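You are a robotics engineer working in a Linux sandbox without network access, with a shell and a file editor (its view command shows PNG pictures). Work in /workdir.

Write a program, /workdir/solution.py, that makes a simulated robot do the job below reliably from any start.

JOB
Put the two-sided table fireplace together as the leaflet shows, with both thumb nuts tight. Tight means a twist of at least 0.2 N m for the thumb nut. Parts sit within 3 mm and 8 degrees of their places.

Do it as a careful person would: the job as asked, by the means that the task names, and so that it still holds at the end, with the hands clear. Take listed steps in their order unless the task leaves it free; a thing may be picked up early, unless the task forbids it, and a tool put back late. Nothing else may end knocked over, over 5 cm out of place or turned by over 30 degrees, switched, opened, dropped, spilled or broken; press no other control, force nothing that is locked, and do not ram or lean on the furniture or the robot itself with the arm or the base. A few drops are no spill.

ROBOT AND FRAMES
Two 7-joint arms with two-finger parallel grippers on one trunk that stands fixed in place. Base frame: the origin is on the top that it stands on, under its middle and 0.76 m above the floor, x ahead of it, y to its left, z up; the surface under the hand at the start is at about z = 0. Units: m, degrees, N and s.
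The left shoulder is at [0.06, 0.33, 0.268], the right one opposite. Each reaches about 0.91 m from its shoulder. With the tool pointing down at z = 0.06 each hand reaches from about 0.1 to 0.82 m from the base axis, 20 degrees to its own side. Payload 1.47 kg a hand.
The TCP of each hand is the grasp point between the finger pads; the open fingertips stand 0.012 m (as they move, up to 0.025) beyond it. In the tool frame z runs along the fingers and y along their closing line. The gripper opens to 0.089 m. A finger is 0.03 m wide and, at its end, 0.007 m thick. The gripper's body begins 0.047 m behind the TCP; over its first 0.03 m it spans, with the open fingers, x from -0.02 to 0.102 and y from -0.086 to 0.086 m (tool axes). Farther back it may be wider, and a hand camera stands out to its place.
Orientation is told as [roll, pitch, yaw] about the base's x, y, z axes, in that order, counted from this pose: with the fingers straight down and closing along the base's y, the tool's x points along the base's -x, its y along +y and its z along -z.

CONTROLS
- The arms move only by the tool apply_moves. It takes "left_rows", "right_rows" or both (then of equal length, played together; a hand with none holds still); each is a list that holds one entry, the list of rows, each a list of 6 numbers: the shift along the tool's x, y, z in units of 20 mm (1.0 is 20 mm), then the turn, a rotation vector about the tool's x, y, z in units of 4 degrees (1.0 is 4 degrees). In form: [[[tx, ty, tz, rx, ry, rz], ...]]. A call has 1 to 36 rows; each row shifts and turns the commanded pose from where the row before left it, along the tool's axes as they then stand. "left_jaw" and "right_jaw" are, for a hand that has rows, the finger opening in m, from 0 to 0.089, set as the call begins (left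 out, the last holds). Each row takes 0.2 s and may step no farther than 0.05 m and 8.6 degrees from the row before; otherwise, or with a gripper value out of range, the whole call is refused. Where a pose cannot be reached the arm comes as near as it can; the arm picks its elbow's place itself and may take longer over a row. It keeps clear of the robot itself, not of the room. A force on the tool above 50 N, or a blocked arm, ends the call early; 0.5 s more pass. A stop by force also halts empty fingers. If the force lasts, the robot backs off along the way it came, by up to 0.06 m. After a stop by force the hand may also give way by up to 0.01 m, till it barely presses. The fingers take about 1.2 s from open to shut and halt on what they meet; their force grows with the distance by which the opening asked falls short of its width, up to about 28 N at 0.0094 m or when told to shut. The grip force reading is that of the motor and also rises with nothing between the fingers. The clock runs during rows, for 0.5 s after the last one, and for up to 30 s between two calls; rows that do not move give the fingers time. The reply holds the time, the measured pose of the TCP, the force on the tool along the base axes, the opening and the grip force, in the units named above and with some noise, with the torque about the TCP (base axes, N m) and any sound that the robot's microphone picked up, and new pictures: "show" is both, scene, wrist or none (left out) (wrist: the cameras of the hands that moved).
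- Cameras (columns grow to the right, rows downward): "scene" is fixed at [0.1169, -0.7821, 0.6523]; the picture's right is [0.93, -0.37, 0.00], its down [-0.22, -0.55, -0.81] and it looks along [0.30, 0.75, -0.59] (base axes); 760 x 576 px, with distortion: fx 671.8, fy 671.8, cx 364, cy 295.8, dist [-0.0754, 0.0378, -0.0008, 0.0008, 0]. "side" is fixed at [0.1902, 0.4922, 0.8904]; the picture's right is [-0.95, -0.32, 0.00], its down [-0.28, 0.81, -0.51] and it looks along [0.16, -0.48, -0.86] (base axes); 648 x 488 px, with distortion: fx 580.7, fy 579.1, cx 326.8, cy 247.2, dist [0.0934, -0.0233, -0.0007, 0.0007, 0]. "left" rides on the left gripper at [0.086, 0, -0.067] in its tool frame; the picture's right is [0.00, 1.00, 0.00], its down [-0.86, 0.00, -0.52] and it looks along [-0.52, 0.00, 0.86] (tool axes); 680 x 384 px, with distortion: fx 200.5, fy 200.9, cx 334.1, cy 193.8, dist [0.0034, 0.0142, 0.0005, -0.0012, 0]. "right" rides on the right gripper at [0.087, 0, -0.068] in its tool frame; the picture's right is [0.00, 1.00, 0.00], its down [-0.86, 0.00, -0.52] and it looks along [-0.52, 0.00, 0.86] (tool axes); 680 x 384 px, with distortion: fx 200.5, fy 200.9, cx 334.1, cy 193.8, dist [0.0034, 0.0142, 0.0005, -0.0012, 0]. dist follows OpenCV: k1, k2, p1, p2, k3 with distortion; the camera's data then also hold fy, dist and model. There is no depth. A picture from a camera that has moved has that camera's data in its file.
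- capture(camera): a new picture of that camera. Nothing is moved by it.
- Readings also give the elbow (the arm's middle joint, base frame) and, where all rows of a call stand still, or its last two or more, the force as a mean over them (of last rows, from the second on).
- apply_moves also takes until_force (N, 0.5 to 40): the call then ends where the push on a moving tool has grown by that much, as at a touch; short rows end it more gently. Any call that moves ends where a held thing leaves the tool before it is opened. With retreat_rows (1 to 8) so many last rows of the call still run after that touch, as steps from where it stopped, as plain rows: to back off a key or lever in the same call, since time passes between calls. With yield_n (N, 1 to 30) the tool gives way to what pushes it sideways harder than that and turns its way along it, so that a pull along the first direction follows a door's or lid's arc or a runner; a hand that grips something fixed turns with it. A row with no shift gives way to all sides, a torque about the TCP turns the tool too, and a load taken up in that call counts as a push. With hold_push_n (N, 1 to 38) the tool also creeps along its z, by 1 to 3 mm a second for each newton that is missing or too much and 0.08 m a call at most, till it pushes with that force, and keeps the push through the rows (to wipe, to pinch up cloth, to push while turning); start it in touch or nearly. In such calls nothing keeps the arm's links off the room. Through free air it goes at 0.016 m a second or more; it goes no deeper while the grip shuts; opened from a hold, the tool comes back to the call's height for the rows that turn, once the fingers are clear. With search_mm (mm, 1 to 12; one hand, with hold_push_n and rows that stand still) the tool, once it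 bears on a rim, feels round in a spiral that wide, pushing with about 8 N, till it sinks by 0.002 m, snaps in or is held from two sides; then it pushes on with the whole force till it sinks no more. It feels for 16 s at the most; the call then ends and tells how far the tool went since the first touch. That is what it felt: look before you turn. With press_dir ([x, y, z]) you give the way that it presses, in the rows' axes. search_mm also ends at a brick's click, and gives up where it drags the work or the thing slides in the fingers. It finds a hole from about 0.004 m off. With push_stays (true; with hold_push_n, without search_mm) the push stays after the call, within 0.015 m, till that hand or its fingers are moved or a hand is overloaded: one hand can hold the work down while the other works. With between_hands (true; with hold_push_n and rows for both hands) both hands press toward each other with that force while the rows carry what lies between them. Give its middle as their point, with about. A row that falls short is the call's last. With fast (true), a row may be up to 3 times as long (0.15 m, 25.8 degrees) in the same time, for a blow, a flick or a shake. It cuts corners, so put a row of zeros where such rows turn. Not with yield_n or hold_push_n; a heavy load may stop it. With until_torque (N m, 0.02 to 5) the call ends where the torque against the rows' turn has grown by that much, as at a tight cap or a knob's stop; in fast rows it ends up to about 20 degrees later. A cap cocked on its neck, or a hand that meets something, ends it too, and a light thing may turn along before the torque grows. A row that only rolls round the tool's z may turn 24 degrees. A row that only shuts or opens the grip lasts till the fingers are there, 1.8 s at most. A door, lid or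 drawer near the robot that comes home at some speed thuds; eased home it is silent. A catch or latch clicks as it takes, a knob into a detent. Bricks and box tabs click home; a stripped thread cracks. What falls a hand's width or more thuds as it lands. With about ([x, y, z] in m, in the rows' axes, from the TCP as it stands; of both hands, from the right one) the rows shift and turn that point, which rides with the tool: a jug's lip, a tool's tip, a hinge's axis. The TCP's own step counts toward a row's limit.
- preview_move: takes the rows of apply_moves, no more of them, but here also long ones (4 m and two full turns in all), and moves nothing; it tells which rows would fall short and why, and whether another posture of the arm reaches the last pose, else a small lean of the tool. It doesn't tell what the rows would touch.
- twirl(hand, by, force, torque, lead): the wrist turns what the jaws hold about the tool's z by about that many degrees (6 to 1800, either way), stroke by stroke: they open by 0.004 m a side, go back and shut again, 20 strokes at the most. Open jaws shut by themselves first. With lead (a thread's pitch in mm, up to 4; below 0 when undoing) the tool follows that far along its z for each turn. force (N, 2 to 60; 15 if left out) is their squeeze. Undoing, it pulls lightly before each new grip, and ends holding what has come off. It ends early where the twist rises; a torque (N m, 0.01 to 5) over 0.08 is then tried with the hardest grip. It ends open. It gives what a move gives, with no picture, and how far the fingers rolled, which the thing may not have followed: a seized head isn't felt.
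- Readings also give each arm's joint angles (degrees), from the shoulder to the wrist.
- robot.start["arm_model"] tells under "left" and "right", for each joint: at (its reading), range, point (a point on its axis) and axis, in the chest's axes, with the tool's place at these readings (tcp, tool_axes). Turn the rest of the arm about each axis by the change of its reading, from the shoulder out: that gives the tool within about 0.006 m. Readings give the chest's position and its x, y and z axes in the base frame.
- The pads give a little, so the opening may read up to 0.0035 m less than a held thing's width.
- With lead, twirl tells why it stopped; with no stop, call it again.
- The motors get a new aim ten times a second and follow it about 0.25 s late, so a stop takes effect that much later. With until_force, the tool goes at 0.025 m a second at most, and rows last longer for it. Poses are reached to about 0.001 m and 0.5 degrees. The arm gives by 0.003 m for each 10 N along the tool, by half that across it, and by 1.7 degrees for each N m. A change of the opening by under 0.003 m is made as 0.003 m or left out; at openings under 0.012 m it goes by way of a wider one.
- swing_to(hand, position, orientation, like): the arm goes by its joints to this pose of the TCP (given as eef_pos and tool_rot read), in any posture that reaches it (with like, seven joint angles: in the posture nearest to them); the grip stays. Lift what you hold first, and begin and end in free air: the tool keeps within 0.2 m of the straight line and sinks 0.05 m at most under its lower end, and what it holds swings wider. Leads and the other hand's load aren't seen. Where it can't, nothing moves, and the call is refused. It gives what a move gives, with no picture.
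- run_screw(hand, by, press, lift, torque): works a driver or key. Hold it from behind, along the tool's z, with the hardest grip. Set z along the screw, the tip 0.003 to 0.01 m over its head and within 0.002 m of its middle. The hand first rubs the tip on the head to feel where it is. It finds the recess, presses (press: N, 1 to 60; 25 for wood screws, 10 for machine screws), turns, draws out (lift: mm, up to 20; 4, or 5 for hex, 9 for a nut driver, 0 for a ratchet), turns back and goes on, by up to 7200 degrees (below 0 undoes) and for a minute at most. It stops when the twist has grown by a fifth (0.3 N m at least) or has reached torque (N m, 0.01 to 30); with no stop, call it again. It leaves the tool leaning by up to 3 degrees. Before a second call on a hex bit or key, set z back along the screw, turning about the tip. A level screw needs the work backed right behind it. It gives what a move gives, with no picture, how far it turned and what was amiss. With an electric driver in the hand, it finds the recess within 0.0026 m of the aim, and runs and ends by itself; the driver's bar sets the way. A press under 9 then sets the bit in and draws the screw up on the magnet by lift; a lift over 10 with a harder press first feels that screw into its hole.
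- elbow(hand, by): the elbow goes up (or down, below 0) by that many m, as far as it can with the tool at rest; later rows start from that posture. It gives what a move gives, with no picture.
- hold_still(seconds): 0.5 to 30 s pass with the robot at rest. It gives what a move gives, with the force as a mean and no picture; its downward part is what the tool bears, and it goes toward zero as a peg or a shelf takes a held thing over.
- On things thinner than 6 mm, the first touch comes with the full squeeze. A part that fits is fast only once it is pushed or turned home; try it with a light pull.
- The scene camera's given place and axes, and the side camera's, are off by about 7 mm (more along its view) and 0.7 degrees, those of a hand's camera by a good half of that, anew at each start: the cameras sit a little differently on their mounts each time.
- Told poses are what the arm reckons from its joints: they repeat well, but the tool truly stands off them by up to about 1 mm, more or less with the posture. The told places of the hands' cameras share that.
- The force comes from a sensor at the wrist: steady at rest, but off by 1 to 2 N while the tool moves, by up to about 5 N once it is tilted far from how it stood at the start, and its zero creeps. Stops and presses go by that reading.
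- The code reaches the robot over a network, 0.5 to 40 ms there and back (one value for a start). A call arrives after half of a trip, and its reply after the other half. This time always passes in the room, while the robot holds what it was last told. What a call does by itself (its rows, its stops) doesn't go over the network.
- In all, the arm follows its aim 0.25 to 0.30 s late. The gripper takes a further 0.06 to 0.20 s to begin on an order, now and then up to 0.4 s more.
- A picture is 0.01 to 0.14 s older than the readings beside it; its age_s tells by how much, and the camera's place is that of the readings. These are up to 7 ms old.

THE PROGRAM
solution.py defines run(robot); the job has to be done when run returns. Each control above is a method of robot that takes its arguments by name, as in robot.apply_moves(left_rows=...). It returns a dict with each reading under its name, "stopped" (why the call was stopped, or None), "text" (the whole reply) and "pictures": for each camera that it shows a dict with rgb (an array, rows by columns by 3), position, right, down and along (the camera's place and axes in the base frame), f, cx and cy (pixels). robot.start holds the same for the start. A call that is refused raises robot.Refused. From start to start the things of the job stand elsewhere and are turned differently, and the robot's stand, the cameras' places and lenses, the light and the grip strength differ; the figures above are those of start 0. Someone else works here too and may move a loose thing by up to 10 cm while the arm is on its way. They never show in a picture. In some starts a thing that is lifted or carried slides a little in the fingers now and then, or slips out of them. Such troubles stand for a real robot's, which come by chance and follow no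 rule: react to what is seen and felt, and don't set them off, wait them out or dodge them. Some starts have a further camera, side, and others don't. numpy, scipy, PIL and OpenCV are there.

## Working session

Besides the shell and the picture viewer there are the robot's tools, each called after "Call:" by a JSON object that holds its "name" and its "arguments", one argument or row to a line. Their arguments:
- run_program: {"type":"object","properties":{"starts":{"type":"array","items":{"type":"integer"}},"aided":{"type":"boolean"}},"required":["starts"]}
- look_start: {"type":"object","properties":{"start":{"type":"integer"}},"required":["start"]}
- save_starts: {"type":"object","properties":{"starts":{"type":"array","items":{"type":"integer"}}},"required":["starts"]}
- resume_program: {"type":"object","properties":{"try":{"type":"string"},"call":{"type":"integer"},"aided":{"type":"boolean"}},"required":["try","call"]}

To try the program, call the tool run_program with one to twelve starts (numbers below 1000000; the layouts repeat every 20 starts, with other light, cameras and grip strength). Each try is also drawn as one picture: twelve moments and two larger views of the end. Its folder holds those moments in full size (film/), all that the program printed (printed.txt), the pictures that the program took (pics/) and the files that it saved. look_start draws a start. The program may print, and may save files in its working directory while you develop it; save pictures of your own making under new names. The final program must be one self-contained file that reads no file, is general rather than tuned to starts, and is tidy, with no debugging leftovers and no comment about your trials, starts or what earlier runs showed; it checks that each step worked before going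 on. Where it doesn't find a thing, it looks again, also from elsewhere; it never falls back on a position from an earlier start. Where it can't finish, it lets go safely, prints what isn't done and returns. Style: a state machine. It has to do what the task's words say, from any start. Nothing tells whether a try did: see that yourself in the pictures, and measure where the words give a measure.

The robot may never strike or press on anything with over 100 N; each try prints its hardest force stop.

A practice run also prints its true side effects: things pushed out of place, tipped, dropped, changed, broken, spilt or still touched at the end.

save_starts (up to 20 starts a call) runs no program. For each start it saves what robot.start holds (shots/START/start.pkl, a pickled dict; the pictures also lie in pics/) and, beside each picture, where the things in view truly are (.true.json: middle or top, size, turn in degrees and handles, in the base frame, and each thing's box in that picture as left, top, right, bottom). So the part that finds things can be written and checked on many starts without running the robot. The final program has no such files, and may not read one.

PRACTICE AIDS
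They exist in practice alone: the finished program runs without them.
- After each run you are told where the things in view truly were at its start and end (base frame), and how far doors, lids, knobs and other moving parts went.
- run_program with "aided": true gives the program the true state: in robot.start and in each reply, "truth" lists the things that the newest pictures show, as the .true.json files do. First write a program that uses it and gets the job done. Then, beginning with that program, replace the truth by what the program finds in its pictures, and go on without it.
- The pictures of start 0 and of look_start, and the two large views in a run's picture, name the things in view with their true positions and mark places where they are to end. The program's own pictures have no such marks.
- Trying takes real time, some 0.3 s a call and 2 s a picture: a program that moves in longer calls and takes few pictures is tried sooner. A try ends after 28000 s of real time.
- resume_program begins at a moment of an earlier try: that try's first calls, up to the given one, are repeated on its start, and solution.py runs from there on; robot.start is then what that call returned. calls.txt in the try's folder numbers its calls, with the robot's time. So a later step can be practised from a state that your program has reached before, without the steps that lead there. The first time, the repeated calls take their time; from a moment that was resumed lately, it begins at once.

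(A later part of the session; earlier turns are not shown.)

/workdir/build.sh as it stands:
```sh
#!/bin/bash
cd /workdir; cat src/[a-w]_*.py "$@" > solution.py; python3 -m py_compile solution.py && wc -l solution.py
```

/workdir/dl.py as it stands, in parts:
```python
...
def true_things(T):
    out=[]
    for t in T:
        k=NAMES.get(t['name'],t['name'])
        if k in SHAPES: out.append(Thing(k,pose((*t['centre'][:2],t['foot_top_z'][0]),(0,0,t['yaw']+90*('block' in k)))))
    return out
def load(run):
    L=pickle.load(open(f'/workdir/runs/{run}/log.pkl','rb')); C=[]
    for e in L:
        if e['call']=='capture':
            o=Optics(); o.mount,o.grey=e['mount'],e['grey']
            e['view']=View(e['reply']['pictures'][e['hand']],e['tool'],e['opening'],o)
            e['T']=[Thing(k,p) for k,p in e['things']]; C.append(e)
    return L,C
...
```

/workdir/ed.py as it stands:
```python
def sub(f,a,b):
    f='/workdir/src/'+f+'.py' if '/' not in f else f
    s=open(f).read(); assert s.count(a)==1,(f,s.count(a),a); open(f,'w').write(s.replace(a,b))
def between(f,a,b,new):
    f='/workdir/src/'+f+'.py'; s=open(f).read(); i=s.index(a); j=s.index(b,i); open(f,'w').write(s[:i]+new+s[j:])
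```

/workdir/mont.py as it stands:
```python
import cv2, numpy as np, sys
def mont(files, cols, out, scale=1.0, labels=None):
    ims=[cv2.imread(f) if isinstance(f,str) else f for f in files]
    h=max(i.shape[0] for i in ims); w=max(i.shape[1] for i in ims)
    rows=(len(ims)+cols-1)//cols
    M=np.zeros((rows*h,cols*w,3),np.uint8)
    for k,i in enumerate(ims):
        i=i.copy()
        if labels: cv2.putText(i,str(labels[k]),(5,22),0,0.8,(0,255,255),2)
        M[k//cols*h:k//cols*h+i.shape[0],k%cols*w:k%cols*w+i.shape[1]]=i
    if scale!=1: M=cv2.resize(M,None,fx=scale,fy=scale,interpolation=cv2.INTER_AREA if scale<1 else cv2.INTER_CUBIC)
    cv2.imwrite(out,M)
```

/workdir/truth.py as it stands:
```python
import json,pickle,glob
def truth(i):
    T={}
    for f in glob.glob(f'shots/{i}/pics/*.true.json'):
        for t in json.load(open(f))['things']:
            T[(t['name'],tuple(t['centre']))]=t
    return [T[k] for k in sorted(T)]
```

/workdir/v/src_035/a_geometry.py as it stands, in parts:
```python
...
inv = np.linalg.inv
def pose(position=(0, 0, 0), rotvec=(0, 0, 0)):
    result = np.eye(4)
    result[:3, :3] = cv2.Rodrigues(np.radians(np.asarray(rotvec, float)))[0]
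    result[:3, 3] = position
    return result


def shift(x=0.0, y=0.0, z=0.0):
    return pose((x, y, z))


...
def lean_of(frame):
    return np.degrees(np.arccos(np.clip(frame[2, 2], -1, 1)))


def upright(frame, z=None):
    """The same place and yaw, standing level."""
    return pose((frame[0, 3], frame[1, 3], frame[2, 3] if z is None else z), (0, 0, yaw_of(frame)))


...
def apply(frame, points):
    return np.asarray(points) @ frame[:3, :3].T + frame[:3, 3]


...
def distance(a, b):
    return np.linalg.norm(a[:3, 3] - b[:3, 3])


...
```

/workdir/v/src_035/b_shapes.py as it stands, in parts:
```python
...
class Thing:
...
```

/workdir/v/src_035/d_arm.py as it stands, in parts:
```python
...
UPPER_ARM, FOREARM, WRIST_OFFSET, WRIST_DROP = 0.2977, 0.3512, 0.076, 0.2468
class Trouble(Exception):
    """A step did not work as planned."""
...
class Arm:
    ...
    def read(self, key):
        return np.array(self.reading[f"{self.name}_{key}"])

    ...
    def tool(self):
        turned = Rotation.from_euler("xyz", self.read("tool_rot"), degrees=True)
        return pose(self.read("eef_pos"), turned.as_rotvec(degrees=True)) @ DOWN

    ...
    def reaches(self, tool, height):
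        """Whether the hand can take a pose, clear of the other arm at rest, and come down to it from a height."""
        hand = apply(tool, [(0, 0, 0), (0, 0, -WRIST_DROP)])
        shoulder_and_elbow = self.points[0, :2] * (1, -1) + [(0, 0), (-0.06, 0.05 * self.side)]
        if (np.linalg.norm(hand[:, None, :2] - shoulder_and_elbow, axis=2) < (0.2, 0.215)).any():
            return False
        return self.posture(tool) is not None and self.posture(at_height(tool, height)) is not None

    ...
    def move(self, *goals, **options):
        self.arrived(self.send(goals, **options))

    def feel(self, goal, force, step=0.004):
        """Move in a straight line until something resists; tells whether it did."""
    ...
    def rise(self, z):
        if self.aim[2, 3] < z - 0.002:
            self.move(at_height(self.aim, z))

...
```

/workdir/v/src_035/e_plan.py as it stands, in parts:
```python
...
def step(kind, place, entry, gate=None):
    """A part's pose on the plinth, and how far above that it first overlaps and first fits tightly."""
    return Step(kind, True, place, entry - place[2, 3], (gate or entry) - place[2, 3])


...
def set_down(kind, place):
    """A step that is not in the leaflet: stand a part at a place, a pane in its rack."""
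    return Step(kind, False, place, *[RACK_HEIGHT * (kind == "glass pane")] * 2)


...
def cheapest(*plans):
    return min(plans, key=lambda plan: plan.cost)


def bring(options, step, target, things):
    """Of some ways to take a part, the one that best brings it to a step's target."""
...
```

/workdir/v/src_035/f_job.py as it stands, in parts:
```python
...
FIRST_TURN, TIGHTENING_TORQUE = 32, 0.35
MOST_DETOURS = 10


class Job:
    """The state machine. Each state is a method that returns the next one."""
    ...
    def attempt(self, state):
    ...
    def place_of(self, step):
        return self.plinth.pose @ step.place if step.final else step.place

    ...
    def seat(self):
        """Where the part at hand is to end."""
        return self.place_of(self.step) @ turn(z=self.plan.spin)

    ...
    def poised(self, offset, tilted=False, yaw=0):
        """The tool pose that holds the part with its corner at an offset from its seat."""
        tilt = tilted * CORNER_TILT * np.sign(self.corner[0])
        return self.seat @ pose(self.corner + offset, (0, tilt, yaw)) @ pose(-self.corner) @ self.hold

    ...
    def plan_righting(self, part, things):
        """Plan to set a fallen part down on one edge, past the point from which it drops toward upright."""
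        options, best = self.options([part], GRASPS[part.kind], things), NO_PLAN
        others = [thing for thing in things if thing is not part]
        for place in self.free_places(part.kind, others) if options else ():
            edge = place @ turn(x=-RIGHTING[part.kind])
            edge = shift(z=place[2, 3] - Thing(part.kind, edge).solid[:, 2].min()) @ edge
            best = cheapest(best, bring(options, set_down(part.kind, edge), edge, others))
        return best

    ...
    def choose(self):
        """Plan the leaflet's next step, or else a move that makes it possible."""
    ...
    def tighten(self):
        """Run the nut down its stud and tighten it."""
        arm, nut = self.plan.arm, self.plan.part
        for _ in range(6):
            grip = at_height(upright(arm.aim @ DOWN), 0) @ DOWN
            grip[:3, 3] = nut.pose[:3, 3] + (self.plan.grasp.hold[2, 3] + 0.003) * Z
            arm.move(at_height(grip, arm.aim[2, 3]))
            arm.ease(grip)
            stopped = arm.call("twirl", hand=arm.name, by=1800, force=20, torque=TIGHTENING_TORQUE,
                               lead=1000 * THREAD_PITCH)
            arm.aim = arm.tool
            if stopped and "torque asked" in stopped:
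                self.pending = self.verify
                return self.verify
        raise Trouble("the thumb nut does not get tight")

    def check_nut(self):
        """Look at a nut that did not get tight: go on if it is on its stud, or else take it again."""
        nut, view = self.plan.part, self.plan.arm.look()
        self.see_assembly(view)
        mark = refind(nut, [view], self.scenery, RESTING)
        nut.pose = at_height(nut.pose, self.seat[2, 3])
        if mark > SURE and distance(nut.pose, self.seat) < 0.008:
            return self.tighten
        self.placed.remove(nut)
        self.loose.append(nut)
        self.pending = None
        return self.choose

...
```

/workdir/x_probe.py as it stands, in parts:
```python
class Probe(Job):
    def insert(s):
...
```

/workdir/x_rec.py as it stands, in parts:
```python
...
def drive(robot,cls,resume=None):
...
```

```bash
cd /workdir && python3 - <<'E'
from ed import *
sub('d_arm','''        hand = apply(tool, [(0, 0, 0), (0, 0, -WRIST_DROP)])
        shoulder_and_elbow = self.points[0, :2] * (1, -1) + [(0, 0), (-0.06, 0.05 * self.side)]
        if (np.linalg.norm(hand[:, None, :2] - shoulder_and_elbow, axis=2) < (0.2, 0.215)).any():
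            return False
''','''        tip, wrist, camera = apply(tool, [(0, 0, 0), (0, 0, -WRIST_DROP), (0.1, 0, -0.08)])[:, :2]
        shoulder = self.points[0, :2] * (1, -1)
        elbow = shoulder + (-0.06, 0.05 * self.side)
        gaps = np.linalg.norm([tip - shoulder, wrist - shoulder, camera - shoulder, wrist - elbow], axis=1)
        if (gaps < (0.2, 0.2, 0.15, 0.215)).any():
            return False
''')
E
cat > x_stuck.py <<'E'
def run(robot):
    import pickle
    s=dict(pickle.load(open('/workdir/shots/9/start.pkl','rb')),**robot.start) if 'arm_model' not in robot.start else robot.start
    class R:
        start=s; Refused=robot.Refused
        def __getattr__(self,k): return getattr(robot,k)
    j=Job(R()); j.plinth=Thing('plinth',pose((.37,-.035,0),(0,0,-90))); j.parked={'right'}; arm=j.arms[0]
    try: arm.rise(j.ceiling+.025)
    except Trouble as t: print(t)
    state=j.finish
    for _ in range(4):
        state=state and j.attempt(state)
    print(np.round(arm.tool[:3,3],3),j.parked)
E
./build.sh x_stuck.py
cat > t56.py <<'E'
# righting plans for a rolled log / tipped block on every layout
exec(open('dl.py').read())
from truth import truth
PL=pickle.load(open('v/plinths.pkl','rb'))
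class R: pass
for s in range(int(sys.argv[1]),int(sys.argv[2])):
  line=f'{s}: '
  for role,lie in (('brown log','side'),('white log','side'),('slate block','side')):
    R.start=pickle.load(open(f'shots/{s}/start.pkl','rb')); j=Job(R); j.plinth=Thing('plinth',PL[s])
    j.loose=[t for t in true_things(truth(s)) if t.kind!='plinth']; j.racks=[Thing('rack',t.pose) for t in j.loose if t.kind=='glass pane']
    n=max(i for i,st in enumerate(j.steps) if st.kind==role)
    for st in j.steps[:n]:
        p=[t for t in j.loose if t.kind==st.kind][0]; j.loose.remove(p); j.vacated.insert(0,Thing(p.kind,p.pose)); p.pose=j.place_of(st); j.placed.append(p)
    p=[t for t in j.loose if t.kind==role][0]; j.loose.remove(p); j.vacated.insert(0,Thing(p.kind,p.pose)); kind=f'{role} on its {lie}'; frame=p.pose@shift(y=.008); line+=f' | {role[:5]} '
    for it in range(6):
        q=Thing(kind,frame); j.loose.append(q)
        try: j.choose()
        except Trouble: line+='NONE'; break
        pl=j.plan; line+=f"{pl.arm.name[0]}{pl.cost:.0f}({j.seat[0,3]:.2f},{j.seat[1,3]:.2f}) "
        if j.step.final: break
        j.loose.remove(q)
        if pl.part is not q: pl.part.pose=j.seat; continue
        j.vacated.insert(0,Thing(kind,upright(frame))); frame=upright(j.seat,0 if j.seat[0,3]<j.plinth.pose[0,3]-.1 and abs(j.seat[1,3]-j.plinth.pose[1,3])<.11 else .005)
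        if lean_of(j.seat)>10: kind=f'{role} on its slant' if kind.endswith('log on its side') else role
  print(line,flush=True)
E
(python3 t7.py 0 0 20 > v/t7_0b.txt 2>&1 &) ; timeout 500 python3 t56.py 0 20; diff <(sed 's/ *[0-9]*$//' v/t7_0.txt) <(sed 's/ *[0-9]*$//' v/t7_0b.txt)
```

```text
1766 solution.py
0:  | brown l0(0.28,-0.12) r0(0.28,0.04) l0(0.42,-0.04)  | white r1(0.28,0.04) l0(0.28,-0.12) r0(0.42,-0.04)  | slate l1(0.28,-0.04) l0(0.42,0.07) 
1:  | brown l0(0.23,-0.01) l0(0.23,-0.01) l0(0.37,-0.09)  | white r10(0.23,-0.09) l0(0.23,-0.01) l0(0.23,-0.01) l0(0.37,-0.09)  | slate l0(0.23,-0.01) l0(0.37,0.01) 
2:  | brown l0(0.23,-0.04) r0(0.23,-0.04) l0(0.37,-0.04)  | white r8(0.23,0.04) l0(0.23,0.04) l0(0.37,-0.04)  | slate l1(0.23,-0.04) l0(0.37,0.07) 
3:  | brown l0(0.28,-0.09) l0(0.28,-0.09) l0(0.42,-0.09)  | white r1(0.28,-0.01) l0(0.28,-0.09) l0(0.42,-0.09)  | slate l1(0.28,-0.09) l0(0.42,0.01) 
4:  | brown l0(0.23,-0.04) r0(0.23,-0.04) l0(0.37,-0.04)  | white r8(0.23,0.04) l0(0.24,-0.21) r1(0.37,-0.04)  | slate l1(0.23,-0.04) l0(0.37,0.07) 
5:  | brown l0(0.28,-0.09) l0(0.28,-0.09) l0(0.42,-0.09)  | white r1(0.28,-0.01) l0(0.28,-0.09) l0(0.42,-0.09)  | slate l1(0.28,-0.09) l0(0.42,0.01) 
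6:  | brown l0(0.28,-0.07) r0(0.28,0.10) l0(0.42,0.01)  | white r1(0.28,0.10) l0(0.28,-0.07) r0(0.42,0.01)  | slate l1(0.28,-0.07) r0(0.42,0.12) 
7:  | brown l0(0.23,-0.04) r0(0.46,0.26) l0(0.37,-0.04)  | white r8(0.23,0.04) l0(0.24,-0.21) r1(0.37,-0.04)  | slate l1(0.23,-0.04) l0(0.37,0.07) 
8:  | brown l0(0.28,-0.09) l0(0.28,-0.09) l0(0.42,-0.09)  | white r1(0.28,-0.01) l0(0.28,-0.09) l0(0.42,-0.09)  | slate l1(0.28,-0.09) l0(0.42,0.01) 
9:  | brown l0(0.23,-0.04) r0(0.23,-0.04) l0(0.37,-0.04)  | white r8(0.23,0.04) l0(0.24,-0.21) r1(0.37,-0.04)  | slate l0(0.23,-0.04) l0(0.37,0.07) 
10:  | brown l0(0.28,-0.01) r0(0.28,0.15) l0(0.42,0.07)  | white r1(0.28,0.15) l0(0.28,-0.01) r0(0.42,0.07)  | slate l1(0.28,-0.01) r0(0.42,0.17) 
11:  | brown l0(0.28,-0.09) l0(0.28,-0.09) l0(0.42,-0.09)  | white l10(0.28,-0.09) l0(0.28,-0.09) l0(0.42,-0.09)  | slate l1(0.28,-0.09) l0(0.42,0.01) 
12:  | brown l0(0.28,-0.06) l0(0.28,-0.14) l0(0.42,-0.14)  | white l10(0.29,-0.32) r14(0.28,-0.14) l0(0.28,-0.14) l0(0.42,-0.14)  | slate l1(0.28,-0.06) l0(0.42,-0.04) 
13:  | brown l0(0.23,-0.04) r0(0.23,-0.04) l0(0.37,-0.04)  | white r8(0.23,0.04) l0(0.24,-0.21) r1(0.37,-0.04)  | slate l0(0.23,-0.04) l0(0.37,0.07) 
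14:  | brown l0(0.28,-0.12) r0(0.28,0.04) l0(0.42,-0.04)  | white r1(0.28,0.04) l0(0.28,-0.12) r0(0.42,-0.04)  | slate l1(0.28,-0.04) l0(0.42,0.07) 
15:  | brown l0(0.47,0.20) l0(0.47,0.20) l0(0.37,-0.04)  | white r8(0.23,0.04) l0(0.24,-0.21) r1(0.37,-0.04)  | slate l8(0.23,-0.04) l0(0.23,-0.04) l0(0.37,0.07) 
16:  | brown l0(0.28,-0.07) r0(0.28,0.10) l0(0.42,0.01)  | white r1(0.28,0.10) l0(0.28,-0.07) r0(0.42,0.01)  | slate l1(0.28,-0.07) r0(0.42,0.12) 
17:  | brown l0(0.23,-0.04) r0(0.23,-0.04) l0(0.37,-0.04)  | white r8(0.23,0.04) l0(0.24,-0.21) r1(0.37,-0.04)  | slate l1(0.23,-0.04) l0(0.37,0.07) 
18:  | brown l0(0.28,-0.09) l0(0.28,-0.09) l0(0.42,-0.09)  | white r1(0.28,-0.01) l0(0.28,-0.09) l0(0.42,-0.09)  | slate l1(0.28,-0.09) l0(0.42,0.01) 
19:  | brown l0(0.23,-0.04) r0(0.23,-0.04) l0(0.37,-0.04)  | white r8(0.23,0.04) l0(0.24,-0.21) r1(0.37,-0.04)  | slate l1(0.23,-0.04) l0(0.37,0.07) 
7,20d6
< 6: l0 l0 r0 l2 l2 l0 r3 l0 l11[R sands t14] l0 r0 r0 r0 r0 r0
< 7: l2 l0 r1 l2 l2 l0 l0 l0 l11[R sands t14] l0 r0 r0 r0 r0 r10[R thumb t14] r0
< 8: l0 l0 r1 l2 l2 l0 l0 l0 l0 r1 r1 r0 r0 r2
< 9: l2 l0 r1 l2 l2 l2 r3 l0 l11[R sands t14] l0 r0 r0 r0 r0 r10[R thumb t14] r0
< 10: l0 l0 r0 l2 l2 l0 r3 l0 l1 r0 r0 r0 r0 r0
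< 11: l0 l0 l3 l2 l2 l0 l0 l0 l3 r1 r1 r0 r0 r2
< 12: l2 l0 r8 l2 l2 l0 l0 l0 l0 r1 r1 r0 r0 r2
< 13: l2 l0 r1 l2 l2 l2 r3 l0 l11[R sands t14] l0 r0 r0 r0 r0 r10[R thumb t14] r0
< 14: l2 l0 r0 l2 l2 l0 l0 l0 r3 r0 r1 r0 r0 r0
< 15: l0 l0 r1 l3 l4 l2 r3 l0 l11[R sands t14] l0 r0 r0 r0 r0 r10[R thumb t14] r0
< 16: l2 l0 r0 l2 l2 l0 l0 l0 l1 r0 r0 r0 r0 r2
< 17: l2 l0 r1 l2 l4 l4 r5 l0 l11[R sands t22] l0 r0 r0 r0 r0 r10[R thumb t14] r0
< 18: l2 l0 r1 l2 l2 l0 l1 l0 l0 r1 r1 r0 r0 r2
< 19: l2 l0 r1 l2 l2 l0 r3 l0 l11[R sands t14] l0 r0 r0 r0 r0 r10[R thumb t14] r0
```

Call:
{"name": "resume_program", "arguments": {
  "try": "033_start29",
  "call": 142
}}

```text
start 29: the program ran to its end; ended at 467 s after 7 calls; force stops 0; side effects: none; picture: runs/037_start29/film.png
truly, at the start (base frame, m): burner middle [0.408, 0.233, 0.035], turned -88.0 degrees; brown log middle [0.466, 0.233, 0.014], turned -92.0 degrees; white log middle [0.245, -0.22, 0.014], turned 0.0 degrees; sandstone block middle [0.21, 0.281, 0.023], turned -2.0 degrees; sandstone block middle [0.35, 0.185, 0.023], turned -1.0 degrees; slate block middle [0.21, 0.185, 0.023], turned 0.0 degrees; slate block middle [0.273, 0.274, 0.023], turned 92.0 degrees; sandstone block middle [0.35, 0.281, 0.023], turned 2.0 degrees; sandstone block middle [0.28, 0.185, 0.023], turned 3.0 degrees; glass pane middle [0.415, -0.215, 0.066], turned 0.0 degrees; glass pane middle [0.415, -0.257, 0.066], turned 0.0 degrees; fireplace hood middle [0.34, -0.355, 0.029], turned 0.0 degrees; thumb nut middle [0.212, -0.269, 0.013], turned 90.0 degrees; thumb nut middle [0.282, -0.269, 0.013], turned 90.0 degrees; kettle lid middle [0.484, 0.446, 0.215], turned to -0.0 degrees (shut 0.0,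 open 82.0); fireplace parts tray middle [0.34, 0.233, 0.006], turned -90.0 degrees
truly, at the end (base frame, m): burner middle [0.37, -0.035, 0.05], turned -90.0 degrees; brown log middle [0.218, -0.112, 0.01], turned -90.0 degrees; white log middle [0.245, -0.22, 0.014], turned 0.0 degrees; sandstone block middle [0.21, 0.281, 0.023], turned -2.0 degrees; sandstone block middle [0.35, 0.185, 0.023], turned -1.0 degrees; slate block middle [0.21, 0.185, 0.023], turned 0.0 degrees; slate block middle [0.273, 0.274, 0.023], turned 92.0 degrees; sandstone block middle [0.35, 0.281, 0.023], turned 2.0 degrees; sandstone block middle [0.28, 0.185, 0.023], turned 3.0 degrees; glass pane middle [0.415, -0.215, 0.066], turned 0.0 degrees; glass pane middle [0.415, -0.257, 0.066], turned 0.0 degrees; fireplace hood middle [0.34, -0.355, 0.029], turned 0.0 degrees; thumb nut middle [0.212, -0.269, 0.013], turned 90.0 degrees; thumb nut middle [0.282, -0.269, 0.013], turned 90.0 degrees; kettle lid middle [0.484, 0.446, 0.215], turned to -0.0 degrees (shut 0.0, open 82.0); water jug middle [0.24, 0.52, 0.105], turned 110.0 degrees
truly, parts that move: kettle lid turns from 0 (shut) to 82 (open) degrees: -0 at the start, -0 to -0 on the way, -0 at the end
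the left hand did not get where it was sent (None)
Not done: place the burner, place the brown log, place the white log, place the sandstone block, place the sandstone block, place the slate block, place the slate block, place the sandstone block, place the sandstone block, place the glass pane, place the glass pane, place the hood, place the thumb nut, place the thumb nut
[0.346 0.495 0.42 ] {'right', 'left'}
```

```bash
cd /workdir && diff <(sed 's/ *[0-9]*$//' v/t7_0.txt) <(sed 's/ *[0-9]*$//' v/t7_0b.txt); python3 - <<'E'
from ed import *
sub('f_job','''            best = cheapest(best, bring(options, set_down(part.kind, edge), edge, others))
''','''            plan = bring(options, set_down(part.kind, edge), edge, others)
            best = cheapest(best, plan._replace(cost=plan.cost + 20 * abs(place[1, 3] - self.plinth.pose[1, 3])))
''')
sub('f_job','''        arm, nut = self.plan.arm, self.plan.part
        for _ in range(6):
''','''        arm, nut = self.plan.arm, self.plan.part
        if distance(nut.pose, self.seat) > ON_STUD:
            raise Trouble("the thumb nut is not on its stud")
        for _ in range(6):
''')
sub('f_job','distance(nut.pose, self.seat) < 0.008','distance(nut.pose, self.seat) < ON_STUD')
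sub('f_job','MOST_DETOURS = 10\n','ON_STUD = 0.008\nMOST_DETOURS = 10\n')
import pickle
print([(n,len(s['d']['placed'])) for n,s in pickle.load(open('/workdir/runs/035_start32/snaps.pkl','rb')).items()])
E
cat > x_cfg.py <<'E'
class Beside(Job):
    done=False
    def start_thread(self):
        if self.done: return Job.start_thread(self)
        self.done=True; arm=self.plan.arm; off=inv(self.seat)[:3,:3]@(0.006,0.0165,0)
        arm.move(self.poised(off+.016*Z)); arm.feel(self.poised(off-.004*Z),2,.001); return self.release
def run(robot): drive(robot,Beside,resume=('035_start32',517))
E
./build.sh x_rec.py x_cfg.py; timeout 200 python3 t56.py 4 8
```

```text
[(474, 12), (517, 13), (555, 14)]
1816 solution.py
4:  | brown l0(0.23,-0.04) r0(0.23,-0.04) l0(0.37,-0.04)  | white r8(0.23,-0.04) r0(0.23,-0.04) l0(0.37,-0.04)  | slate l1(0.23,-0.04) l0(0.37,0.07) 
5:  | brown l0(0.28,-0.09) l0(0.28,-0.09) l0(0.42,-0.09)  | white r1(0.28,-0.09) l0(0.28,-0.09) l0(0.42,-0.09)  | slate l1(0.28,-0.09) l0(0.42,0.01) 
6:  | brown l0(0.28,0.01) r0(0.28,0.01) l0(0.42,0.01)  | white r1(0.28,0.01) r0(0.28,0.01) l0(0.42,0.01)  | slate l1(0.28,0.01) l0(0.42,0.12) 
7:  | brown l0(0.23,-0.04) r0(0.23,-0.04) l0(0.37,-0.04)  | white r8(0.23,-0.04) r0(0.23,-0.04) l0(0.37,-0.04)  | slate l1(0.23,-0.04) l0(0.37,0.07) 
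```

Call:
{"name": "resume_program", "arguments": {
  "try": "035_start32",
  "call": 517
}}

```text
start 32: the program ran to its end; ended at 1338 s after 68 calls; force stops 0; side effects: none; picture: runs/038_start32/film.png
truly, at the start (base frame, m): burner middle [0.458, 0.133, 0.035], turned -88.0 degrees; brown log middle [0.516, 0.133, 0.014], turned -92.0 degrees; white log middle [0.295, -0.32, 0.014], turned 0.0 degrees; sandstone block middle [0.258, 0.205, 0.023], turned -174.0 degrees; sandstone block middle [0.4, 0.085, 0.023], turned -1.0 degrees; slate block middle [0.26, 0.085, 0.023], turned 0.0 degrees; slate block middle [0.325, 0.208, 0.023], turned 0.0 degrees; sandstone block middle [0.4, 0.181, 0.023], turned 2.0 degrees; sandstone block middle [0.33, 0.085, 0.023], turned 3.0 degrees; glass pane middle [0.465, -0.315, 0.066], turned 0.0 degrees; glass pane middle [0.465, -0.357, 0.066], turned 0.0 degrees; fireplace hood middle [0.39, -0.455, 0.029], turned 0.0 degrees; thumb nut middle [0.262, -0.369, 0.013], turned 90.0 degrees; thumb nut middle [0.332, -0.369, 0.013], turned 90.0 degrees; kettle lid middle [0.534, 0.346, 0.215], turned to -0.0 degrees (shut 0.0, open 82.0); fireplace plinth middle [0.42, -0.135, 0.078], turned -90.0 degrees
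truly, at the end (base frame, m): burner middle [0.42, -0.135, 0.05], turned -90.0 degrees; brown log middle [0.42, -0.135, 0.059], turned -90.0 degrees; white log middle [0.42, -0.135, 0.077], turned -90.0 degrees; sandstone block middle [0.42, -0.035, 0.126], turned -90.0 degrees; sandstone block middle [0.42, -0.035, 0.054], turned 90.0 degrees; slate block middle [0.42, -0.234, 0.09], turned 90.0 degrees; slate block middle [0.42, -0.035, 0.09], turned 90.0 degrees; sandstone block middle [0.419, -0.235, 0.054], turned 90.0 degrees; sandstone block middle [0.42, -0.235, 0.126], turned 90.0 degrees; glass pane middle [0.38, -0.135, 0.081], turned 90.0 degrees; glass pane middle [0.457, -0.135, 0.081], turned 90.0 degrees; fireplace hood middle [0.421, -0.135, 0.168], turned -90.0 degrees; thumb nut middle [0.42, -0.035, 0.156], turned -137.0 degrees; thumb nut middle [0.42, -0.235, 0.156], turned 72.0 degrees; kettle lid middle [0.534, 0.346, 0.215], turned to -0.0 degrees (shut 0.0, open 82.0); water jug middle [0.29, 0.42, 0.105], turned 110.0 degrees
truly, parts that move: kettle lid turns from 0 (shut) to 82 (open) degrees: -0 at the start, -0 to -0 on the way, -0 at the end
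tighten: the thumb nut is not on its stud
  [539] step 14
The fireplace is put together and both nuts are tight.
```

```bash
cd /workdir && ./build.sh && cp solution.py v/final_039.py && rm -rf v/src_039 && cp -r src v/src_039 && awk 'length>120' solution.py; grep -n "#" solution.py | grep -v -- "-----" | cut -c1-170; grep -n "open(\|pickle\|import \|truth\|print(" solution.py | cut -c1-150; python3 - <<'E'
import ast,re
s=open('/workdir/solution.py').read(); t=ast.parse(s); names=set()
for n in ast.walk(t):
    if isinstance(n,(ast.FunctionDef,ast.ClassDef)): names.add(n.name)
    if isinstance(n,ast.Name) and isinstance(n.ctx,ast.Store): names.add(n.id)
print('used once:',[n for n in names if len(re.findall(r'\b'+n+r'\b',s))<2])
E
```

```text
1757 solution.py
15:# Poses
99:# The parts. Each has its origin under its middle and its x along its length.
419:# Seeing
425:# How far a fit may move a thing: along x, y and z, and about them.
785:# Moving
986:# The leaflet's steps, and how to take hold of their parts
995:# Long parts that go into a slot enter with one corner first; this is their half length.
1173:# The job
1176:# Where a hand looks from: its camera's place ahead of and to its own side of the plinth, its height and yaw.
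1220:    # What is known
1274:    # Planning
1328:    # Getting about and looking
1400:    # States: finding things
1453:    # States: taking a part
1511:    # States: placing it
1702:    # States: setbacks and the end
7:import itertools
8:from collections import Counter, namedtuple
10:import cv2
11:import numpy as np
12:from scipy.spatial.transform import Rotation
1212:            print(f"{state.__name__}: {trouble}")
1753:        print("Not done: " + ", ".join(left) if left else "The fireplace is put together and both nuts are tight.")
used once: []
```

Call:
{"name": "run_program", "arguments": {
  "starts": [33,34,35,36,38]
}}

```text
start 33: the program ran to its end; ended at 879 s after 426 calls; force stops 0; side effects: none; picture: runs/039_start33/film.png
truly, at the start (base frame, m): burner middle [0.408, 0.233, 0.035], turned -88.0 degrees; brown log middle [0.466, 0.233, 0.014], turned -92.0 degrees; white log middle [0.245, -0.22, 0.014], turned 0.0 degrees; sandstone block middle [0.21, 0.281, 0.023], turned -2.0 degrees; sandstone block middle [0.35, 0.185, 0.023], turned -1.0 degrees; slate block middle [0.21, 0.185, 0.023], turned 0.0 degrees; slate block middle [0.277, 0.296, 0.023], turned 98.0 degrees; sandstone block middle [0.35, 0.281, 0.023], turned 2.0 degrees; sandstone block middle [0.28, 0.185, 0.023], turned 3.0 degrees; glass pane middle [0.415, -0.216, 0.066], turned 0.0 degrees; glass pane middle [0.415, -0.258, 0.066], turned 0.0 degrees; fireplace hood middle [0.34, -0.355, 0.029], turned 0.0 degrees; thumb nut middle [0.212, -0.269, 0.013], turned 90.0 degrees; thumb nut middle [0.282, -0.269, 0.013], turned 90.0 degrees; fireplace plinth middle [0.37, -0.035, 0.078], turned -90.0 degrees; kettle lid middle [0.484,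 0.446, 0.215], turned to -0.0 degrees (shut 0.0, open 82.0)
truly, at the end (base frame, m): burner middle [0.37, -0.035, 0.05], turned -90.0 degrees; brown log middle [0.37, -0.035, 0.059], turned -90.0 degrees; white log middle [0.371, -0.035, 0.077], turned -90.0 degrees; sandstone block middle [0.212, 0.281, 0.023], turned -2.0 degrees; sandstone block middle [0.37, 0.065, 0.054], turned 90.0 degrees; slate block middle [0.37, 0.065, 0.09], turned 90.0 degrees; slate block middle [0.37, -0.136, 0.09], turned -90.0 degrees; sandstone block middle [0.371, -0.135, 0.126], turned 90.0 degrees; sandstone block middle [0.37, -0.135, 0.054], turned 90.0 degrees; glass pane middle [0.415, -0.216, 0.066], turned 0.0 degrees; glass pane middle [0.415, -0.258, 0.066], turned 0.0 degrees; fireplace hood middle [0.34, -0.355, 0.029], turned 0.0 degrees; thumb nut middle [0.212, -0.269, 0.013], turned 90.0 degrees; thumb nut middle [0.282, -0.269, 0.013], turned 90.0 degrees; kettle lid middle [0.484, 0.446, 0.215], turned to -0.0 degrees (shut 0.0, open 82.0); water jug middle [0.24, 0.52, 0.105], turned 110.0 degrees
truly, parts that move: kettle lid turns from 0 (shut) to 82 (open) degrees: -0 at the start, -0 to -0 on the way, -0 at the end
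align: the burner sits badly in the hand
align: the burner sits badly in the hand
align: the burner sits badly in the hand
align: the sandstone block is not seen in the hand
align: the sandstone block is not seen in the hand
align: the sandstone block is not seen in the hand
align: the sandstone block is not seen in the hand
align: the sandstone block is not seen in the hand
align: the sandstone block is not seen in the hand
align: the sandstone block is not seen in the hand
align: the sandstone block is not seen in the hand
align: the sandstone block is not seen in the hand
align: the sandstone block is not seen in the hand
align: the sandstone block is not seen in the hand
Not done: place the sandstone block, place the glass pane, place the glass pane, place the hood, place the thumb nut, place the thumb nut

start 34: the program ran to its end; ended at 902 s after 476 calls; force stops 0; side effects: none; picture: runs/039_start34/film.png
truly, at the start (base frame, m): burner middle [0.458, 0.233, 0.035], turned -88.0 degrees; brown log middle [0.516, 0.233, 0.014], turned -92.0 degrees; white log middle [0.295, -0.22, 0.014], turned 0.0 degrees; sandstone block middle [0.26, 0.281, 0.023], turned -2.0 degrees; sandstone block middle [0.4, 0.185, 0.023], turned -1.0 degrees; slate block middle [0.26, 0.185, 0.023], turned 0.0 degrees; slate block middle [0.33, 0.281, 0.023], turned 1.0 degrees; sandstone block middle [0.4, 0.281, 0.023], turned 2.0 degrees; sandstone block middle [0.33, 0.185, 0.023], turned 3.0 degrees; glass pane middle [0.465, -0.215, 0.066], turned 0.0 degrees; glass pane middle [0.465, -0.257, 0.066], turned 0.0 degrees; fireplace hood middle [0.39, -0.355, 0.029], turned 0.0 degrees; thumb nut middle [0.357, -0.265, 0.013], turned 166.0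 degrees; thumb nut middle [0.305, -0.266, 0.013], turned -11.0 degrees; kettle lid middle [0.534, 0.446, 0.215], turned to -0.0 degrees (shut 0.0, open 82.0); fireplace plinth middle [0.42, -0.035, 0.078], turned -90.0 degrees
truly, at the end (base frame, m): burner middle [0.42, -0.035, 0.05], turned -90.0 degrees; brown log middle [0.42, -0.036, 0.059], turned -90.0 degrees; white log middle [0.42, -0.035, 0.077], turned 90.0 degrees; sandstone block middle [0.42, 0.065, 0.126], turned 90.0 degrees; sandstone block middle [0.421, -0.135, 0.054], turned 90.0 degrees; slate block middle [0.42, -0.135, 0.09], turned 90.0 degrees; slate block middle [0.42, 0.065, 0.09], turned 90.0 degrees; sandstone block middle [0.42, 0.065, 0.054], turned 90.0 degrees; sandstone block middle [0.42, -0.135, 0.126], turned 90.0 degrees; glass pane middle [0.46, -0.237, 0.078], turned 1.0 degrees; glass pane middle [0.465, -0.264, 0.065], turned 0.0 degrees; fireplace hood middle [0.39, -0.355, 0.029], turned 0.0 degrees; thumb nut middle [0.281, -0.037, 0.008], turned 118.0 degrees; thumb nut middle [0.305, -0.266, 0.013], turned -11.0 degrees; kettle lid middle [0.534, 0.446, 0.215], turned to -0.0 degrees (shut 0.0, open 82.0); water jug middle [0.29, 0.52, 0.105], turned 110.0 degrees
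truly, parts that move: kettle lid turns from 0 (shut) to 82 (open) degrees: -0 at the start, -0 to -0 on the way, -0 at the end
carry: the right hand did not get where it was sent (stopped in row 4 (right hand): the held thing left the tool; the commanded pose is now the measured one)
choose: no way to take the glass pane is clear
choose: no way to take the glass pane is clear
choose: no way to take the glass pane is clear
choose: no way to take the glass pane is clear
choose: no way to take the glass pane is clear
choose: no way to take the glass pane is clear
choose: no way to take the glass pane is clear
choose: no way to take the glass pane is clear
choose: no way to take the glass pane is clear
Not done: place the glass pane, place the glass pane, place the hood, place the thumb nut, place the thumb nut

start 35: the program ran to its end; ended at 1478 s after 646 calls; force stops 0; side effects: none; picture: runs/039_start35/film.png
truly, at the start (base frame, m): burner middle [0.408, 0.233, 0.035], turned -88.0 degrees; brown log middle [0.466, 0.195, 0.014], turned 100.0 degrees; white log middle [0.245, -0.22, 0.014], turned 0.0 degrees; sandstone block middle [0.21, 0.281, 0.023], turned -2.0 degrees; sandstone block middle [0.35, 0.185, 0.023], turned -1.0 degrees; slate block middle [0.21, 0.185, 0.023], turned 0.0 degrees; slate block middle [0.274, 0.307, 0.023], turned -178.0 degrees; sandstone block middle [0.337, 0.253, 0.023], turned 93.0 degrees; sandstone block middle [0.28, 0.185, 0.023], turned 3.0 degrees; glass pane middle [0.415, -0.216, 0.066], turned 0.0 degrees; glass pane middle [0.415, -0.258, 0.066], turned 0.0 degrees; fireplace hood middle [0.34, -0.355, 0.029], turned 0.0 degrees; thumb nut middle [0.212, -0.269, 0.013],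 turned 90.0 degrees; thumb nut middle [0.312, -0.277, 0.013], turned -17.0 degrees; kettle lid middle [0.484, 0.446, 0.215], turned to -0.0 degrees (shut 0.0, open 82.0); fireplace plinth middle [0.37, -0.035, 0.078], turned -90.0 degrees
truly, at the end (base frame, m): burner middle [0.37, -0.035, 0.05], turned -90.0 degrees; brown log middle [0.371, -0.035, 0.059], turned 90.0 degrees; white log middle [0.37, -0.036, 0.077], turned -90.0 degrees; sandstone block middle [0.37, 0.065, 0.126], turned 90.0 degrees; sandstone block middle [0.371, -0.135, 0.054], turned 90.0 degrees; slate block middle [0.37, 0.065, 0.09], turned 90.0 degrees; slate block middle [0.37, -0.135, 0.09], turned -90.0 degrees; sandstone block middle [0.37, -0.135, 0.126], turned 90.0 degrees; sandstone block middle [0.37, 0.065, 0.054], turned -90.0 degrees; glass pane middle [0.33, -0.034, 0.081], turned -90.0 degrees; glass pane middle [0.41, -0.035, 0.081], turned -90.0 degrees; fireplace hood middle [0.37, -0.035, 0.168], turned -90.0 degrees; thumb nut middle [0.37, 0.065, 0.156], turned 62.0 degrees; thumb nut middle [0.37, -0.135, 0.156], turned 91.0 degrees; kettle lid middle [0.484, 0.446, 0.215], turned to -0.0 degrees (shut 0.0, open 82.0); water jug middle [0.24, 0.52, 0.105], turned 110.0 degrees
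truly, parts that move: kettle lid turns from 0 (shut) to 82 (open) degrees: -0 at the start, -0 to -0 on the way, -0 at the end
The fireplace is put together and both nuts are tight.

start 36: the program ran to its end; ended at 1262 s after 542 calls; force stops 0; side effects: none; picture: runs/039_start36/film.png
truly, at the start (base frame, m): burner middle [0.458, 0.283, 0.035], turned -88.0 degrees; brown log middle [0.516, 0.283, 0.014], turned -92.0 degrees; white log middle [0.293, -0.166, 0.014], turned -3.0 degrees; sandstone block middle [0.26, 0.331, 0.023], turned -2.0 degrees; sandstone block middle [0.4, 0.235, 0.023], turned -1.0 degrees; slate block middle [0.26, 0.235, 0.023], turned 0.0 degrees; slate block middle [0.33, 0.331, 0.023], turned 1.0 degrees; sandstone block middle [0.4, 0.331, 0.023], turned 2.0 degrees; sandstone block middle [0.33, 0.235, 0.023], turned 3.0 degrees; glass pane middle [0.463, -0.171, 0.066], turned -3.0 degrees; glass pane middle [0.461, -0.213, 0.066], turned -3.0 degrees; fireplace hood middle [0.38, -0.306, 0.029], turned -3.0 degrees; thumb nut middle [0.241, -0.21, 0.013], turned -173.0 degrees; thumb nut middle [0.327, -0.217, 0.013], turned 87.0 degrees; kettle lid middle [0.534, 0.496, 0.215], turned to -0.0 degrees (shut 0.0, open 82.0); fireplace parts tray middle [0.39, 0.283, 0.006], turned -90.0 degrees
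truly, at the end (base frame, m): burner middle [0.42, 0.015, 0.05], turned -90.0 degrees; brown log middle [0.42, 0.015, 0.059], turned -90.0 degrees; white log middle [0.42, 0.014, 0.077], turned 90.0 degrees; sandstone block middle [0.42, 0.115, 0.126], turned 90.0 degrees; sandstone block middle [0.419, -0.085, 0.054], turned 90.0 degrees; slate block middle [0.42, -0.085, 0.09], turned 90.0 degrees; slate block middle [0.42, 0.115, 0.09], turned 89.0 degrees; sandstone block middle [0.42, -0.085, 0.126], turned 89.0 degrees; sandstone block middle [0.42, 0.115, 0.054], turned 90.0 degrees; glass pane middle [0.38, 0.015, 0.081], turned -90.0 degrees; glass pane middle [0.46, 0.016, 0.081], turned -90.0 degrees; fireplace hood middle [0.42, 0.015, 0.168], turned -90.0 degrees; thumb nut middle [0.42, 0.115, 0.156], turned -11.0 degrees; thumb nut middle [0.42, -0.085, 0.156], turned 162.0 degrees; kettle lid middle [0.534, 0.496, 0.215], turned to -0.0 degrees (shut 0.0, open 82.0); water jug middle [0.29, 0.57, 0.105], turned 110.0 degrees
truly, parts that move: kettle lid turns from 0 (shut) to 82 (open) degrees: -0 at the start, -0 to -0 on the way, -0 at the end
The fireplace is put together and both nuts are tight.

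start 38: the program ran to its end; ended at 1372 s after 534 calls; force stops 0; side effects: none; picture: runs/039_start38/film.png
truly, at the start (base frame, m): burner middle [0.458, 0.183, 0.035], turned -88.0 degrees; brown log middle [0.516, 0.183, 0.014], turned -92.0 degrees; white log middle [0.295, -0.27, 0.014], turned 0.0 degrees; sandstone block middle [0.26, 0.231, 0.023], turned -2.0 degrees; sandstone block middle [0.4, 0.135, 0.023], turned -1.0 degrees; slate block middle [0.267, 0.148, 0.023], turned 23.0 degrees; slate block middle [0.33, 0.231, 0.023], turned 1.0 degrees; sandstone block middle [0.4, 0.231, 0.023], turned 2.0 degrees; sandstone block middle [0.33, 0.135, 0.023], turned 3.0 degrees; glass pane middle [0.465, -0.265, 0.066], turned 0.0 degrees; glass pane middle [0.465, -0.307, 0.066], turned 0.0 degrees; fireplace hood middle [0.39, -0.405, 0.029], turned 0.0 degrees; thumb nut middle [0.262, -0.319, 0.013], turned 90.0 degrees; thumb nut middle [0.364, -0.324, 0.013], turned 131.0 degrees; kettle lid middle [0.534, 0.396, 0.215], turned to -0.0 degrees (shut 0.0, open 82.0); fireplace parts tray middle [0.39, 0.183, 0.006], turned -90.0 degrees
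truly, at the end (base frame, m): burner middle [0.419, -0.085, 0.05], turned -90.0 degrees; brown log middle [0.42, -0.086, 0.059], turned 90.0 degrees; white log middle [0.42, -0.086, 0.077], turned -90.0 degrees; sandstone block middle [0.42, 0.015, 0.126], turned 89.0 degrees; sandstone block middle [0.42, 0.015, 0.054], turned 90.0 degrees; slate block middle [0.42, 0.015, 0.09], turned 90.0 degrees; slate block middle [0.42, -0.185, 0.09], turned 89.0 degrees; sandstone block middle [0.42, -0.185, 0.054], turned 90.0 degrees; sandstone block middle [0.42, -0.185, 0.126], turned 90.0 degrees; glass pane middle [0.383, -0.084, 0.081], turned 90.0 degrees; glass pane middle [0.46, -0.085, 0.081], turned 90.0 degrees; fireplace hood middle [0.421, -0.086, 0.168], turned -90.0 degrees; thumb nut middle [0.42, 0.015, 0.156], turned -90.0 degrees; thumb nut middle [0.42, -0.185, 0.156], turned -106.0 degrees; kettle lid middle [0.534, 0.396, 0.215], turned to -0.0 degrees (shut 0.0, open 82.0); water jug middle [0.29, 0.47, 0.105], turned 110.0 degrees
truly, parts that move: kettle lid turns from 0 (shut) to 82 (open) degrees: -0 at the start, -0 to -0 on the way, -0 at the end
approach: the brown log is not where it was seen
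The fireplace is put together and both nuts are tight.
```

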